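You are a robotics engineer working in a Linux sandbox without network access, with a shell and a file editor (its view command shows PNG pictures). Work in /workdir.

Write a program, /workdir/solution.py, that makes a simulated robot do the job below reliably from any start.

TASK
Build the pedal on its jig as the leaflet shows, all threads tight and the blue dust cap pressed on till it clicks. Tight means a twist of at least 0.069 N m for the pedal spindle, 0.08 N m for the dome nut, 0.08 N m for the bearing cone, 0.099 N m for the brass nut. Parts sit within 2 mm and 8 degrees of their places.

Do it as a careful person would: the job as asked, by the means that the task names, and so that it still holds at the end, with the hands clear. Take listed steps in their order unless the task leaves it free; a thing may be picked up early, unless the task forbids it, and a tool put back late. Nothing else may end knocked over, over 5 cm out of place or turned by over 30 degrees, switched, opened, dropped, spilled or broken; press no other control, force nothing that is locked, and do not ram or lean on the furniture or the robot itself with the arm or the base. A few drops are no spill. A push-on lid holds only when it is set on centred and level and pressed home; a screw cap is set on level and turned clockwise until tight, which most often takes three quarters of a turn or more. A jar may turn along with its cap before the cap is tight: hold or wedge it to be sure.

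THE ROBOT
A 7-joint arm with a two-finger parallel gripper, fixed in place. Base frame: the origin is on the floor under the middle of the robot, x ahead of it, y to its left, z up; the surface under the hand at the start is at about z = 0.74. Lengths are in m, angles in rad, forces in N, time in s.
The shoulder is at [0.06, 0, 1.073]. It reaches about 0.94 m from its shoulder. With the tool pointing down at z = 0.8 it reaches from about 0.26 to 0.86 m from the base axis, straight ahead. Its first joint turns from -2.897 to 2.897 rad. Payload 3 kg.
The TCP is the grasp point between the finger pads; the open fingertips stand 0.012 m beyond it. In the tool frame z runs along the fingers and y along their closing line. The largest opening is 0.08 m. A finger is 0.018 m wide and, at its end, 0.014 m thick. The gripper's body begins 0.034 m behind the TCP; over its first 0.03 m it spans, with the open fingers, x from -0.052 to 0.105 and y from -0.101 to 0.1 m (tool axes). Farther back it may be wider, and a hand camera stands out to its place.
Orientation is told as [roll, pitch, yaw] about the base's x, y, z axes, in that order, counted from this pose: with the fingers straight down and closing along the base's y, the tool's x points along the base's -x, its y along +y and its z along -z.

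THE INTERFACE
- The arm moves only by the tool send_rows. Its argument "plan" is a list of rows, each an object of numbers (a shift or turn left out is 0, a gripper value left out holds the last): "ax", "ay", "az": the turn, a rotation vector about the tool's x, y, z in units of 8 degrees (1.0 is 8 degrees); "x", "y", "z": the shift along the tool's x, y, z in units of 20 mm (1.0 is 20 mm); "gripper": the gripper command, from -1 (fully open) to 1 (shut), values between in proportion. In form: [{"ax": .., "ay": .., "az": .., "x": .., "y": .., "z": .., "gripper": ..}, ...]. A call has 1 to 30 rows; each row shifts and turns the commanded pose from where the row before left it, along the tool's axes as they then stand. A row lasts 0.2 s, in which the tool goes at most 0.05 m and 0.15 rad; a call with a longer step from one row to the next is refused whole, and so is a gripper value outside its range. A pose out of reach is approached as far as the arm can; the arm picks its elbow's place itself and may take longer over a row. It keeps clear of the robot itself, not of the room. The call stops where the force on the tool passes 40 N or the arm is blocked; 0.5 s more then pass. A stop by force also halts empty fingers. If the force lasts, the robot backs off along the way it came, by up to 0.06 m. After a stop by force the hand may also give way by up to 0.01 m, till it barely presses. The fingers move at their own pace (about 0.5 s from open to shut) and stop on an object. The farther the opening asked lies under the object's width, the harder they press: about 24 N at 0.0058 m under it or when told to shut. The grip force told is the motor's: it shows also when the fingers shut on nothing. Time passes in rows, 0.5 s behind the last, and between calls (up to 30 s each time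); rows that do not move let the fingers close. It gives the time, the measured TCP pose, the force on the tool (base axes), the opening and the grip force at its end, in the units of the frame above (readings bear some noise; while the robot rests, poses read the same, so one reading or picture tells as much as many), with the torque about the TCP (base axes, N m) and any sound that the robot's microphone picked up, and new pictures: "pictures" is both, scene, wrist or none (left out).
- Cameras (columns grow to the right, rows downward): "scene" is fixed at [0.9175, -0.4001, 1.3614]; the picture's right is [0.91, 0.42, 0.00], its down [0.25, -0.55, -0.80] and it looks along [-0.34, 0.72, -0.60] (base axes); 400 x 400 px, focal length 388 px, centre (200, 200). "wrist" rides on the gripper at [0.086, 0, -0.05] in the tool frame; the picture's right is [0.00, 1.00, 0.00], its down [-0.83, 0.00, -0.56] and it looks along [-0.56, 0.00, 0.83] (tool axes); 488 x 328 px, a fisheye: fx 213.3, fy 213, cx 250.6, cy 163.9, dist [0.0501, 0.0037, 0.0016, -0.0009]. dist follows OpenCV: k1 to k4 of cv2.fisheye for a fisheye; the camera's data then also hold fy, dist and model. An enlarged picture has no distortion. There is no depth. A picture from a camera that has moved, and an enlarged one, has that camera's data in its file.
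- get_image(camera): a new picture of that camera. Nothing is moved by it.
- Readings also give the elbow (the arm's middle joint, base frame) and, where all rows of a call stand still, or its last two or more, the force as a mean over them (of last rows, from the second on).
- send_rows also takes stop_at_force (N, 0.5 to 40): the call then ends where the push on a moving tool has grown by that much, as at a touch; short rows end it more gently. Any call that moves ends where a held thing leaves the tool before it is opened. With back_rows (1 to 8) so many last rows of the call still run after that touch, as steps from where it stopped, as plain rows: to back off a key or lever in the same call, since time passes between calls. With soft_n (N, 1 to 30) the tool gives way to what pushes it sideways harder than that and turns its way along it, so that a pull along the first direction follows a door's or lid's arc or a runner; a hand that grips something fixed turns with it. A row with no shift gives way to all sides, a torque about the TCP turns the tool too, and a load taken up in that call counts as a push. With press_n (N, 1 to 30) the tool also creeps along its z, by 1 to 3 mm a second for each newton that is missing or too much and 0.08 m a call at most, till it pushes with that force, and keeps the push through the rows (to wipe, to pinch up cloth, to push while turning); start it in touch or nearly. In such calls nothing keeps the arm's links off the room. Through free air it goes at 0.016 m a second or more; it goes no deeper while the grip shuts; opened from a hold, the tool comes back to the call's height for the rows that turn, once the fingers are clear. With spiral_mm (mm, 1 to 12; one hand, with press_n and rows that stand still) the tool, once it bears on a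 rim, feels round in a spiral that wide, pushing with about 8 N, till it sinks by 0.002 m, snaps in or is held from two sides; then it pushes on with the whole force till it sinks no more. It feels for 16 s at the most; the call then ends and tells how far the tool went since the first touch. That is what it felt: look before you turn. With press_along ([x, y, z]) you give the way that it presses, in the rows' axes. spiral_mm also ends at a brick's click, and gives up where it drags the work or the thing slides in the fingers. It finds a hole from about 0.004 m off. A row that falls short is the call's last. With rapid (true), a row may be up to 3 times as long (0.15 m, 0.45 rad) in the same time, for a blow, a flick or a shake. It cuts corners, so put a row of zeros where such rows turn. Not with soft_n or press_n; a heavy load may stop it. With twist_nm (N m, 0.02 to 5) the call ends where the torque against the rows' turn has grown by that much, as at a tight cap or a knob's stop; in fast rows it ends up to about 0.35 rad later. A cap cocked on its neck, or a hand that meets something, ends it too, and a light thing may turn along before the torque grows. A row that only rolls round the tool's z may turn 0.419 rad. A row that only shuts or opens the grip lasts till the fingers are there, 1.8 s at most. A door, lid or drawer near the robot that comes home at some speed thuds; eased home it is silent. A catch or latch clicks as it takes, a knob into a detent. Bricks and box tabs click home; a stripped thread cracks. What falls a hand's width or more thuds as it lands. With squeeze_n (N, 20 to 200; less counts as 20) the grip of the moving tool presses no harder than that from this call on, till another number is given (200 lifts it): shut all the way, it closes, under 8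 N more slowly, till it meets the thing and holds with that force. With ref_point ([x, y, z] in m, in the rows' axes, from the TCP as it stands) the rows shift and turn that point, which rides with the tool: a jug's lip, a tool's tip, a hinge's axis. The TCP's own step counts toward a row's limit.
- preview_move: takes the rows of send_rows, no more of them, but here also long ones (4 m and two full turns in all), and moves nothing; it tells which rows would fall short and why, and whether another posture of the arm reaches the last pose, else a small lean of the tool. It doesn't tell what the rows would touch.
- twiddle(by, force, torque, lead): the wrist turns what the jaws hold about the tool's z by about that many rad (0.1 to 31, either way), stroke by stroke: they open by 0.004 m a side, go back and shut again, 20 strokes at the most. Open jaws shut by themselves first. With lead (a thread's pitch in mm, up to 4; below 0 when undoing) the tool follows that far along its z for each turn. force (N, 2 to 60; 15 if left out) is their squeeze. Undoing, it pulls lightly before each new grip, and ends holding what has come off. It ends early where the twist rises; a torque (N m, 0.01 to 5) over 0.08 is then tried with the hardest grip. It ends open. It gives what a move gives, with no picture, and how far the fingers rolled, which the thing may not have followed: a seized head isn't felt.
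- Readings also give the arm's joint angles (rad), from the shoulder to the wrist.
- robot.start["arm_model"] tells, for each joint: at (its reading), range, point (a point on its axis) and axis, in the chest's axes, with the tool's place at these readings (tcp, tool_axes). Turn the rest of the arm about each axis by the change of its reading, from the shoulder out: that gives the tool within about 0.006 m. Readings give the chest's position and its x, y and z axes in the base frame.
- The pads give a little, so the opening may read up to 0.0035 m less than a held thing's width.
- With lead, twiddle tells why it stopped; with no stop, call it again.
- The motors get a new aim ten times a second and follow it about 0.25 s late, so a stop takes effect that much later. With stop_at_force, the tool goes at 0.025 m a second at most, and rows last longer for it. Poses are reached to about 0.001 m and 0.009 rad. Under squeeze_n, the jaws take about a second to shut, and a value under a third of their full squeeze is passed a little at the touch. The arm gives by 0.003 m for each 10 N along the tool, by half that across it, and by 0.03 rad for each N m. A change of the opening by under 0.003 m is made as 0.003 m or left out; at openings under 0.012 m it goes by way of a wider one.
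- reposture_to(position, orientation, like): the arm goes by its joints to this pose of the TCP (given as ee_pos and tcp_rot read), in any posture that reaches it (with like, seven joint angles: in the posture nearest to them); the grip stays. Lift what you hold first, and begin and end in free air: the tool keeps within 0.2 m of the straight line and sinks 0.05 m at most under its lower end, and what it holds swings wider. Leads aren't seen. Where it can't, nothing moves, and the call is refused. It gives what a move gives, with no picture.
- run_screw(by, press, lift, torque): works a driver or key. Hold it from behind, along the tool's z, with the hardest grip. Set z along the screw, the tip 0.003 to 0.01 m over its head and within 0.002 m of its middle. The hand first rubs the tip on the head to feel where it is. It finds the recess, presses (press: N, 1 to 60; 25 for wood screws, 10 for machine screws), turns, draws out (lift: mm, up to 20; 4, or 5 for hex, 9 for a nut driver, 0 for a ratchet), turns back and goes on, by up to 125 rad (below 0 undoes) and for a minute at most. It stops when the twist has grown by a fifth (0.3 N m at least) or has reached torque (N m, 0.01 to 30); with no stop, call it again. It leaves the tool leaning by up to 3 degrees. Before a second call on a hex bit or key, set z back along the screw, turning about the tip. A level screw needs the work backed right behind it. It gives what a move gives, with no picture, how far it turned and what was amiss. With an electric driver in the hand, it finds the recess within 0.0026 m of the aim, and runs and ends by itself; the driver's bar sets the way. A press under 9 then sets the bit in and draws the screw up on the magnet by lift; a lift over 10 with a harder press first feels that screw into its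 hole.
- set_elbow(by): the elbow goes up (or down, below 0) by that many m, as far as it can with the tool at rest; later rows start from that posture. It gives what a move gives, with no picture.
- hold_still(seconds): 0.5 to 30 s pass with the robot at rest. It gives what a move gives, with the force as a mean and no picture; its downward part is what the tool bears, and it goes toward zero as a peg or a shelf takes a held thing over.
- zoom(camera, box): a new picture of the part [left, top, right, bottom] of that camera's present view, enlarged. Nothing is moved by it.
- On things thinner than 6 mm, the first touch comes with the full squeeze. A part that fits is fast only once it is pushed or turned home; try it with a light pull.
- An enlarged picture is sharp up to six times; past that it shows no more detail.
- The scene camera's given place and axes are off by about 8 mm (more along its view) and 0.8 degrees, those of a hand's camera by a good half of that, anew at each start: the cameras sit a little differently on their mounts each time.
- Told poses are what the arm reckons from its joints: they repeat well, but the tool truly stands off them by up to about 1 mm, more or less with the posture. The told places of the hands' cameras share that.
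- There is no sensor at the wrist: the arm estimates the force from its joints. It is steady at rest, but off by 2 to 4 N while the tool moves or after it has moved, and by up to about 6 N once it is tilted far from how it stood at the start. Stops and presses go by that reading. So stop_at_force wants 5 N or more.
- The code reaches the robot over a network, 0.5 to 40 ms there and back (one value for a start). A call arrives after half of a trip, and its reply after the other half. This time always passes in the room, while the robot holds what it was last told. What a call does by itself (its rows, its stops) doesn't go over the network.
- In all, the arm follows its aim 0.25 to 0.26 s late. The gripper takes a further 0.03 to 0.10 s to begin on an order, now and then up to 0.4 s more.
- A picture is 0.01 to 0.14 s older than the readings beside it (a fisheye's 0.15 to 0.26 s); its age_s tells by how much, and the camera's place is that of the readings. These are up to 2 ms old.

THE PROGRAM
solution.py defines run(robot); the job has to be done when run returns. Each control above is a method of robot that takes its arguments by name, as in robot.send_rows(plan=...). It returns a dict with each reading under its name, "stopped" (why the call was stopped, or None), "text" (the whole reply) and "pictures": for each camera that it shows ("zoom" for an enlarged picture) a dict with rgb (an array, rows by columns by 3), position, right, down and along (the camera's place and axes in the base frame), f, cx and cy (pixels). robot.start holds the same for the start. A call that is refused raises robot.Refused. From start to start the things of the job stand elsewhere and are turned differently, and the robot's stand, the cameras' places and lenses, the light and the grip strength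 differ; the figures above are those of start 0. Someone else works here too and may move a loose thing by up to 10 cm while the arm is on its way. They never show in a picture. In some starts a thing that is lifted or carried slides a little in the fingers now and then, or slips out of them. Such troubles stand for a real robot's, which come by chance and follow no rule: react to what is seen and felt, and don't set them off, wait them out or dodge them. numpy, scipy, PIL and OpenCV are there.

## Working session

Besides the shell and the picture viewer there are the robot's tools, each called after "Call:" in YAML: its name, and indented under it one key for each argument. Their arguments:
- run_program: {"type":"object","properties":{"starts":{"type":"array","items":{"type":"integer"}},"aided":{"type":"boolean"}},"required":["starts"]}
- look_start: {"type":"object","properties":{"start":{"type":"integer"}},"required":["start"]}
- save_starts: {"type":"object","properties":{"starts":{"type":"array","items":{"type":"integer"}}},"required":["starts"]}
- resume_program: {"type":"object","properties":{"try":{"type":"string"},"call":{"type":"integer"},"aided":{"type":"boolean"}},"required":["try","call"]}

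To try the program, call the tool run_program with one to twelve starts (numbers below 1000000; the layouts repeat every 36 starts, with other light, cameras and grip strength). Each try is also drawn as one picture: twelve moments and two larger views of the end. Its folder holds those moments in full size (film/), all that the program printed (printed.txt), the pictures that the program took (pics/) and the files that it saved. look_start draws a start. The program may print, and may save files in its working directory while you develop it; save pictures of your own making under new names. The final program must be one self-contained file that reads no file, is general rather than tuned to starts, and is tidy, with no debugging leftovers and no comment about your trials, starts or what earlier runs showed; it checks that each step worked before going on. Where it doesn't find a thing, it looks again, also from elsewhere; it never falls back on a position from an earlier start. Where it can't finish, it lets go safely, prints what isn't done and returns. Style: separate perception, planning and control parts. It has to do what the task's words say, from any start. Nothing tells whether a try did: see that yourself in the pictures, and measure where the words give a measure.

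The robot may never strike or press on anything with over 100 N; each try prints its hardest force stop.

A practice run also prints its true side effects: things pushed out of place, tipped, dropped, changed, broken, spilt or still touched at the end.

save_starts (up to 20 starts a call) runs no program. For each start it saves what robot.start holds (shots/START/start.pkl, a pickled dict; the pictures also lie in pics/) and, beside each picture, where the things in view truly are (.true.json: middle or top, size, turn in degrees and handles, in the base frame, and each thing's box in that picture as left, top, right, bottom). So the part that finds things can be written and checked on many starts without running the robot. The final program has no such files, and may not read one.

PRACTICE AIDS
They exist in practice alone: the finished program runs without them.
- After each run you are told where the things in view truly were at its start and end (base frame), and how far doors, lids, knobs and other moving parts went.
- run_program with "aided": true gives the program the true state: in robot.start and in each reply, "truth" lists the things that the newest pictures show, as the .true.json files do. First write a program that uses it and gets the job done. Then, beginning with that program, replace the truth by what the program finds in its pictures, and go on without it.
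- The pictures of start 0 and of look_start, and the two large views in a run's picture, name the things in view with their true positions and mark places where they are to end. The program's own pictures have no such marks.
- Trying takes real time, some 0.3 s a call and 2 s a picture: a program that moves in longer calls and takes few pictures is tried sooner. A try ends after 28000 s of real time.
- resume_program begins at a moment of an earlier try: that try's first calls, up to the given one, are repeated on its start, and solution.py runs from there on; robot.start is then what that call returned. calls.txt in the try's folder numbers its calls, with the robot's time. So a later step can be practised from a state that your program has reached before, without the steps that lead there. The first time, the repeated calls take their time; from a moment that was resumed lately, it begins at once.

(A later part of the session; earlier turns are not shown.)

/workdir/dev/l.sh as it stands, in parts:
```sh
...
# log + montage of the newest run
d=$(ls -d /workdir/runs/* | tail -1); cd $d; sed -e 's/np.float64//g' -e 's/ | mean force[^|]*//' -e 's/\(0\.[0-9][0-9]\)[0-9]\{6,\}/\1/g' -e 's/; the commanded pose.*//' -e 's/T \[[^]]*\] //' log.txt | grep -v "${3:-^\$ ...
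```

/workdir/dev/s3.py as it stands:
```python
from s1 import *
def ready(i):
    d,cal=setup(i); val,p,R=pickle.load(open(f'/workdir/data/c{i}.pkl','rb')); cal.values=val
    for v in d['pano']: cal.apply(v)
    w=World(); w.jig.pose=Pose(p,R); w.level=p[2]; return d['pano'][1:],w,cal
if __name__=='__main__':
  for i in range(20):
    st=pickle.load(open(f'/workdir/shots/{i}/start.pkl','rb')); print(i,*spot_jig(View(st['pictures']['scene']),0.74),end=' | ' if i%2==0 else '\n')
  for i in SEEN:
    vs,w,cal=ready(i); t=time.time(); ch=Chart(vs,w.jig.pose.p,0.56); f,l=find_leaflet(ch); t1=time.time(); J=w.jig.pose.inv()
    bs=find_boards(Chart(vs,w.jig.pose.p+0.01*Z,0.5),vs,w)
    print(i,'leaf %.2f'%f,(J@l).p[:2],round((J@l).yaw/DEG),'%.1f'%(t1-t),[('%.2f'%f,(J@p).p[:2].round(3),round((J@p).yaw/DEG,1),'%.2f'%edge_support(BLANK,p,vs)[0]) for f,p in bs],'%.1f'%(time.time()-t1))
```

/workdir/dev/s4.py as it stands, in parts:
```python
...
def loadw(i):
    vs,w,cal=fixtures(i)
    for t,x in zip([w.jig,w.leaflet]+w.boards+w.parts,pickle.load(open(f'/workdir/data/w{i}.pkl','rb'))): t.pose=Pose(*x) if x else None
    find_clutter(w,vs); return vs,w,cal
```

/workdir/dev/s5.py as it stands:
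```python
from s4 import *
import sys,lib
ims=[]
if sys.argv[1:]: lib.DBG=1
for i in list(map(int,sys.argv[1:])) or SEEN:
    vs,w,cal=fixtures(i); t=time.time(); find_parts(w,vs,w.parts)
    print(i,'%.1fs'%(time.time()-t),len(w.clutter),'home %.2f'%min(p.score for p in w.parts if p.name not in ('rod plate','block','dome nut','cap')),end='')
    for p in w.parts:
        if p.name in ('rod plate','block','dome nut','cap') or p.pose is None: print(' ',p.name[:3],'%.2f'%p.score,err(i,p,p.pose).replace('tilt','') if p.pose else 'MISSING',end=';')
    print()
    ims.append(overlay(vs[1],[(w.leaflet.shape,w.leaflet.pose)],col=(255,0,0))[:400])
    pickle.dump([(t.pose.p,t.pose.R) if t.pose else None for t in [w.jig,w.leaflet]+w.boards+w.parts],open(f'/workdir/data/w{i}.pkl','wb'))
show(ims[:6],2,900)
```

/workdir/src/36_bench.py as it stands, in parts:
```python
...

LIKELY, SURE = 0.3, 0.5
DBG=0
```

View /workdir/m.png

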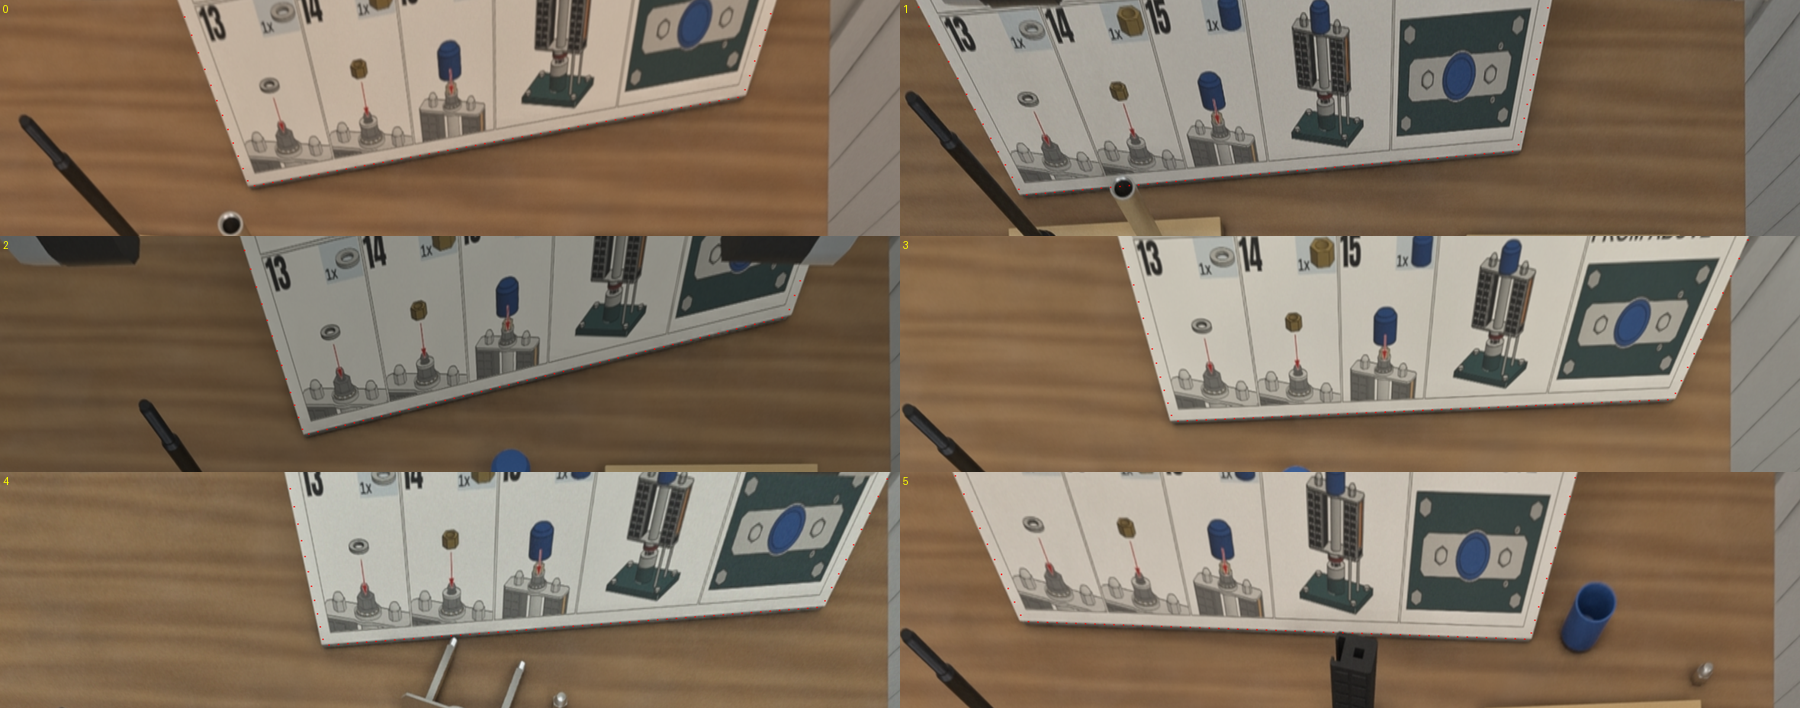

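```bash
cd /workdir; sed -i 's/LIKELY, SURE = 0.3, 0.5/LIKELY, SURE = 0.3, 0.42/' src/36_bench.py
cd dev; cat > s6.py <<'EOF'
from s4 import *
for i in SEEN:
    vs,w,cal=loadw(i); sh=cal.kinematics.shoulder
    print(i,'jig %.2f'%np.hypot(*(w.jig.pose.p-sh)[:2]),' '.join('%s %.2f'%(p.name[:4],np.hypot(*(p.pose.p-sh)[:2])) for p in w.parts if np.hypot(*(p.pose.p-sh)[:2])>0.76))
EOF
python3 s6.py
```

```text
0 jig 0.65 dome 0.81
1 jig 0.68 refl 0.76 dome 0.79
3 jig 0.77 barr 0.80 spin 0.82 bras 0.78 cap 0.87 refl 0.80 refl 0.81
4 jig 0.67 dome 0.77
5 jig 0.72 rod  0.80 refl 0.77 dome 0.85 dome 0.77
6 jig 0.65 cap 0.86 dome 0.88 dome 0.83
7 jig 0.54 seal 0.82 cage 0.77 rod  0.82
8 jig 0.71 wash 0.78 bras 0.81 refl 0.79 refl 0.82 dome 0.79 dome 0.80
9 jig 0.62 
10 jig 0.67 cap 0.88 bloc 0.83
11 jig 0.64 
13 jig 0.67 bloc 0.80
```

```bash
cd /workdir/dev; cat t1.py t2.py t6.py t7.py | cut -c1-260; cd ../runs; for d in 020* 021*; do sed -e 's/np.float64//g' -e 's/ | mean force[^|]*//' -e 's/\(0\.[0-9][0-9]\)[0-9]\{6,\}/\1/g' -e 's/; the commanded pose.*//' $d/log.txt | grep -E "lowered|now|tw |in hand|strokes" | cut -c1-230 | head -42; done
```

```text
def run(robot):
    r=Rig(robot); arm=r.arm; jig=r.jig; sh=SHAPES['spindle']
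    sp=r.locate('spindle',upright([0.414,0.53,0.752]),45,(3,3,1,1,1,.1),dz=0.02)
    G=Pose(sp([0,0,0.099]),tool_axes(45*DEG))
    arm.grip(0.03); r.ok(arm.move(G,0.01)); arm.settle(); say(arm,'pre')
    v=r.pic(G.p,0.03,'pre',[(sh,sp)])
    arm.grip(0.0,squeeze_n=200); say(arm,'closed')
    hold=v.tool.inv()@sp; hold.p[1]=0
    hold=r.inhand('spindle',hold)
    r.ok(arm.shift([0,0,0.03],0.005)); say(arm,'lifted')
    hold=r.inhand('spindle',hold)
    target=Pose(jig([0,0,0.0463+0.006]),rot(0*Z)@(arm.pose@hold).R); target=Pose(target.p,turn_onto(target.R[:,2],Z)@target.R)
    r.goto(target@hold.inv(),1.02); hold=r.inhand('spindle',hold); say(arm,'over')
    r.pic(jig([0,0,0.05]),0.025,'over',[(sh,arm.pose@hold),(JIG,jig)])
    log(fmt(jig.inv()@arm.pose@hold))
    arm.shift([0,0,-0.022],0.003,stop_at_force=6); say(arm,'down'); arm.settle()
    r.pic(jig([0,0,0.05]),0.025,'down',[(sh,arm.pose@hold),(JIG,jig)]); log(fmt(jig.inv()@arm.pose@hold))
    for i in range(4):
        arm.twiddle(by=20,lead=1.25,torque=0.07); say(arm,'tw'); log(fmt(jig.inv()@arm.pose@hold))
        r.pic(jig([0,0,0.05]),0.025,'tw',[(sh,arm.pose@hold),(JIG,jig)])
def run(robot):
    r=Rig(robot); arm=r.arm; jig=r.jig
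    sp=jig@Pose([0,0,0.0344]); O=[(SHAPES['spindle'],sp)]
    for name,p,w,zs in (('seal',[0.272,0.425,0.764],0.028,0.0556),('cage',[0.312,0.38,0.762],0.0215,0.0608)):
        r.ok(arm.shift([0,0,0.05]))
        hold=r.take(name,upright(p),45,0.0105,w,squeeze=20,spread=(3,3,.7,.3,.3,.01))
        hold=r.carry(name,hold,0.170)
        r.lower(hold,0.1335-hold.p[2]); r.pic(arm.pose.p,0.03,'low',O)
        r.release(); arm.wait(1); say(arm,'after')
        r.check(name,jig@Pose([0,0,zs]),others=O); r.scene(name,0.06,0.04)
    r.ok(arm.shift([0,0,0.05]))
    hold=r.take('rod plate',upright([0.535,0.25,0.740],57*DEG),-33,0.072,0.066,ydeg=90,spread=(3,3,.5,.5,.5,5),lift=0.05)
    hold=r.carry('rod plate',hold,0.168,yaw=0,safe=1.03)
    r.lower(hold,0.058); r.pic(jig([0,0,0.1]),0.05,'low',O)
    r.release(); r.check('rod plate',jig@Pose([0,0,0.060]),others=O); r.scene('rod',0.1,0.07)
    r.ok(arm.shift([0,0,0.06]))
    hold=r.take('barrel',upright([0.471,0.467,0.750]),135,0.065,0.017,spread=(3,3,.5,.5,.5,.01),lift=0.05)
    hold=r.carry('barrel',hold,0.168,tool_yaw=135,safe=1.03)
    r.lower(hold,0.066); r.pic(jig([0,0,0.1]),0.05,'low',O)
    r.release(); r.check('barrel',jig@Pose([0,0,0.067]),others=O); r.scene('barrel',0.1,0.07)
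    r.ok(arm.shift([0,0,0.06]))
def run(robot):
    r=Rig(robot); arm=r.arm; jig=r.jig
    rp=jig@upright([0,0,0.0603],-1.3*DEG)
    for k,(p,a,ty,side) in enumerate((([0.6894,0.337,0.740],16.8,137,1),([0.817,0.24,0.750],30,0,-1))):
        hold=r.take('dome nut',upright(p,a*DEG),ty,0.0135,0.007,ydeg=30*k,period=60,spread=(2,2,.3,.3,.3,8),dyaw=-50,dz=0.15 if k==0 else 0.04)
        vs=[r.view(rp([side*0.03,0,0.083]),0.008,y,0.925) for y in (60,135)]
        tip=Shape(0.5).lathe([(2.95,-8),(2.95,-1.2),(2,0)],rims=[2]).done()
        tp=fit_pose(tip,rp@Pose([side*0.03,0,0.0858]),vs,(1,1,.5,.3,.3,.01),reaches=(1.3,1,.7,.5,.35,.3)); snap(np.hstack([overlay(v,[(tip,tp)]) for v in vs]),'tip')
        q=(jig.inv()@tp).p; log('tip',q*1e3)
        hold=r.carry('dome nut',hold,q[2]+0.003,xy=q[:2],tool_yaw=194,safe=0.93)
        r.lower(hold,q[2]-0.010,6,0.002); r.pic(tp.p,0.015,'low'); r.where(hold,'seen')
        nut=arm.pose@hold; start=arm.aim
        for i in range(4):
            start=r.strokes(start,2.07,0.017,4,0.00016); say(arm,'own'); nut=r.zof('dome nut',nut.shifted([0,0,-0.0013]),tag='n')
        nut=r.tighten(start,2.07,0.13,'dome nut',nut)
        r.ok(arm.shift([0,0,0.04]))
    r.scene('nuts',0.13,0.06)
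def run(robot):
    r=Rig(robot); arm=r.arm; jig=r.jig
    sp=jig@Pose([0,0,0.0344]); O=[(SHAPES['spindle'],sp)]
    hold=r.take('cage',upright([0.352,0.335,0.762]),-45,0.0105,0.0215,squeeze=20,spread=(3,3,.3,.3,.3,.01),dz=0.13)
    hold=r.carry('cage',hold,0.167,tool_yaw=135); r.lower(hold,0.146); r.release(); r.check('cage',jig@Pose([0,0,0.14]),others=O)
    r.ok(arm.shift([0,0,0.04]))
    def screw(name,p,z,w,seat,torque,zmin):
        hold=r.take(name,upright(p,-45*DEG),105,z,w,ydeg=30,period=60,spread=(2,2,.3,.3,.3,8),dyaw=-50,dz=0.13)
        hold=r.carry(name,hold,0.167,tool_yaw=190); r.lower(hold,0.150,6,0.002); r.pic(arm.pose.p,0.02,'low'); r.where(hold,'seen')
        nut=arm.pose@hold; start=arm.aim
        for i in range(14):
            left=(nut.p[2]-jig.p[2]-seat)*1e3; n=int(min(8,(left-0.8)/0.345))
            if n<1: break
            dz=max(0,min(n*0.00033,start.p[2]-jig.p[2]-zmin))/n
            start=r.strokes(start,1.92,w+0.007,n,dz); say(arm,'own %d'%n); nut=r.zof(name,nut.shifted([0,0,-0.00033*n]),tag='n',others=O)
        nut=r.tighten(start,1.92,torque,name,nut,n=14); r.ok(arm.shift([0,0,0.03]))
        return nut
    cone=screw('cone',[0.627,0.214,0.760],0.0175,0.015,0.1435,0.13,0.158)
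    hold=r.take('washer',upright([0.668,0.173,0.762]),135,0.0105,0.018,squeeze=20,spread=(3,3,.3,.3,.3,.01),dz=0.13,dyaw=-50)
    hold=r.carry('washer',hold,0.167,tool_yaw=135); r.lower(hold,cone.p[2]-jig.p[2]+0.014); r.release(); r.check('washer',cone@Pose([0,0,0.012]),others=O)
    r.ok(arm.shift([0,0,0.04]))
    screw('brass nut',[0.709,0.132,0.760],0.013,0.013,cone.p[2]-jig.p[2]+0.014,0.16,0.169)
    r.scene('nuts',0.14,0.05)
dome nut in hand closed [ 2.01 -0.02 13.3 ] [-0.56  1.22  0.02] was [ 1.69  0.   13.33] ((0.37), 113)
dome nut in hand lifted [ 2.06  0.02 13.37] [-0.38 -1.96  0.42] was [ 2.01 -0.02 13.3 ] ((0.81), 112)
dome nut in hand over [ 1.98  0.06 13.4 ] [-0.23 -0.23 -0.29] was [ 2.06  0.02 13.37] ((0.76), 113)
lowered t 670.7 [596.3 328.  899.9] F [1.1, 0.9, -0.2] T [-0.03, 0.12, 0.11] open 11.5 41.8
lowered part in jig [ 29.78  -0.15 146.27] yaw 118.2 tilt 0.3
dome nut now [ 29.74  -0.22 144.26] yaw 137.2 tilt 0.3 0.43
dome nut now [ 29.82  -0.25 142.79] yaw -160.0 tilt 0.2 0.46
dome nut now [ 29.88  -0.31 141.57] yaw -153.3 tilt 0.3 0.57
dome nut now [ 29.97  -0.37 139.84] yaw -152.3 tilt 0.2 0.52
tw t 741.8 [596.6 327.8 899.4] F [0.2, -0.2, -2.1] T [0.1, 0.08, 0.02] open 18.2 0.1| fingers rolled: 2.077 | strokes: 2
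dome nut now [ 30.05  -0.45 139.41] yaw -89.8 tilt 0.4 0.62
tw t 767.1 [597.  327.8 898.1] F [0.4, -0.4, -1.6] T [0.16, 0.14, -0.06] open 18.2 0.0| fingers rolled: 1.431 | strokes: 4 | stopped: the twist at the wrist rose to the torque asked for
dome nut now [ 29.94  -0.53 139.12] yaw -120.5 tilt 0.3 0.78
dome nut in hand closed [-1.16 -0.08 13.39] [-0.17 -0.22 -0.08] was [-0.43  0.   13.34] ((0.68), 80)
dome nut in hand lifted [-0.89 -0.09 13.47] [ 0.31  4.13 -0.02] was [-1.16 -0.08 13.39] ((0.58), 80)
dome nut in hand over [-0.98  0.01 13.52] [-0.56  0.41  0.17] was [-0.89 -0.09 13.47] ((0.59), 81)
lowered t 821.1 [558.3 371.5 898.7] F [0.8, 0.8, -1.4] T [0.02, 0.11, 0.2] open 10.2 42.1
lowered part in jig [-29.64   0.2  144.97] yaw -91.0 tilt 0.2
dome nut now [-30.12   0.21 142.99] yaw -89.3 tilt 0.4 0.52
dome nut now [-30.16   0.22 141.98] yaw -89.8 tilt 0.4 0.87
dome nut now [-30.22   0.18 140.5 ] yaw -88.7 tilt 0.4 0.85
dome nut now [-30.33   0.2  138.89] yaw -87.9 tilt 0.4 0.61
tw t 894.9 [557.8 371.9 899.1] F [1.3, -0.2, -1.3] T [0.17, 0.26, 0.0] open 17.4 0.1| fingers rolled: 2.077 | strokes: 2
dome nut now [-30.33   0.22 138.47] yaw -82.4 tilt 0.3 0.78
tw t 913.9 [558.  371.9 896.6] F [2.2, 1.5, -2.1] T [-0.16, 0.35, 0.07] open 18.6 0.1| fingers rolled: 1.117 | strokes: 3 | stopped: the twist at the wrist rose to the torque asked for
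dome nut now [-30.34   0.28 138.76] yaw -42.5 tilt 0.4 0.83
cage in hand closed [ 0.37  0.07 10.45] [-0.28  0.02  0.02] was [-0.31  0.   10.44] ((0.77), 70)
cage in hand lifted [ 0.63 -0.01 10.46] [0.48 0.44 0.  ] was [ 0.37  0.07 10.45] ((0.91), 72)
cage in hand over [ 1.2  -0.08 10.47] [ 0.58 -3.9   0.03] was [ 0.63 -0.01 10.46] ((0.58), 72)
lowered t 962.9 (924) [575.4 351.4 898.2] F [1.0, -0.3, 1.8] T [0.06, 0.24, 0.02] open 20.2 19.9
lowered part in jig [ -0.54  -0.28 147.59] yaw -135.4 tilt 0.3
cone in hand closed [ 0.19 -0.1  17.52] [0.19 0.1  0.04] was [ 0.2   0.   17.54] ((0.88), 127)
cone in hand lifted [ 0.11 -0.11 17.51] [-0.01 -0.02  0.13] was [ 0.19 -0.1  17.52] ((0.94), 127)
cone in hand over [ 0.06 -0.1  17.5 ] [-0.02 -0.08 -0.11] was [ 0.11 -0.11 17.51] ((0.97), 127)
lowered t 1004.5 (993) [576.9 349.9 907.6] F [-0.1, 1.4, -1.3] T [-0.15, 0.06, -0.09] open 14.2 41.9
lowered part in jig [ -0.36  -0.28 149.82] yaw 84.8 tilt 0.2
cone now [ -0.42  -0.3  147.14] yaw 93.6 tilt 0.2 0.53
cone now [ -0.29  -0.34 145.16] yaw 143.6 tilt 0.3 0.50
cone now [ -0.29  -0.33 145.12] yaw 144.1 tilt 0.5 0.57
cone now [ -0.29  -0.36 145.25] yaw 144.2 tilt 0.6 0.61
cone now [ -0.3   -0.34 145.04] yaw 144.2 tilt 0.8 0.56
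cone now [ -0.27  -0.33 144.99] yaw 144.0 tilt 1.0 0.63
cone now [ -0.38  -0.36 142.72] yaw 144.1 tilt 0.5 0.92
tw t 1120.5 (1426) [577.2 349.7 897. ] F [1.9, 1.0, -1.9] T [-0.05, 0.27, -0.03] open 32.0 0.1| fingers rolled: 0.733 | strokes: 2 | stopped: the twist at the wrist rose to the torque asked for
cone now [ -0.32  -0.37 142.74] yaw -155.6 tilt 0.2 0.89
washer in hand closed [ 0.87 -0.01 10.9 ] [ 0.01  0.59 -0.  ] was [ 0.49  0.   10.89] ((0.84), 87)
washer in hand lifted [ 1.01 -0.03 10.9 ] [ 0.02  0.2  -0.01] was [ 0.87 -0.01 10.9 ] ((0.83), 87)
washer in hand over [ 1.12 -0.1  10.9 ] [ 0.25  0.07 -0.02] was [ 1.01 -0.03 10.9 ] ((0.91), 87)
lowered t 1161.0 (1513) [576.2 350.1 908. ] F [1.0, -0.5, -0.9] T [0.1, 0.25, 0.12] open 16.5 20.4
lowered part in jig [  0.05  -0.55 156.81] yaw 45.0 tilt 0.3
brass nut in hand closed [ 0.37 -0.04 13.55] [0.15 0.26 0.3 ] was [ 0.35  0.   13.54] ((0.90), 75)
brass nut in hand lifted [ 0.29 -0.03 13.56] [-0.01  0.01 -0.16] was [ 0.37 -0.04 13.55] ((0.96), 75)
brass nut in hand over [ 0.37 -0.02 13.57] [-0.03 -0.13 -0.01] was [ 0.29 -0.03 13.56] ((0.99), 75)
lowered t 1201.3 (1595) [577.  349.6 916.3] F [0.2, 0.8, -1.0] T [-0.12, 0.09, 0.08] open 12.0 42.2
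lowered part in jig [  0.21  -0.1  162.44] yaw 84.8 tilt 0.1
brass nut now [ -0.05  -0.32 159.68] yaw 93.7 tilt 0.0 0.94
brass nut now [ -0.11  -0.28 157.73] yaw 93.9 tilt 0.0 0.89
tw t 1263.1 (1789) [577.2 349.8 909.7] F [1.5, 0.8, -1.8] T [-0.06, 0.22, 0.0] open 22.6 0.1| fingers rolled: 1.92 | strokes: 2
brass nut now [ -0.14  -0.27 156.87] yaw 94.2 tilt 0.0 0.95
tw t 1274.9 (1818) [576.9 349.9 910.5] F [0.5, 0.2, -0.5] T [0.05, 0.08, -0.12] open 21.4 0.1| fingers rolled: 1.92 | strokes: 2
brass nut now [ -0.14  -0.33 156.72] yaw 94.8 tilt 0.1 0.86
tw t 1288.4 (1856) [577.1 349.3 911.7] F [1.8, 0.7, -2.6] T [-0.14, 0.16, 0.01] open 21.0 0.0| fingers rolled: 1.92 | strokes: 2
brass nut now [ -0.1   -0.33 156.36] yaw 118.0 tilt 0.1 0.93
tw t 1304.5 (1892) [577.  349.9 911.5] F [0.1, -1.6, -2.3] T [0.31, -0.01, 0.04] open 23.5 0.0| fingers rolled: 0.384 | strokes: 2 | stopped: the twist at the wrist rose to the torque asked for
brass nut now [ -0.14  -0.35 156.33] yaw 176.9 tilt 0.0 0.93
```

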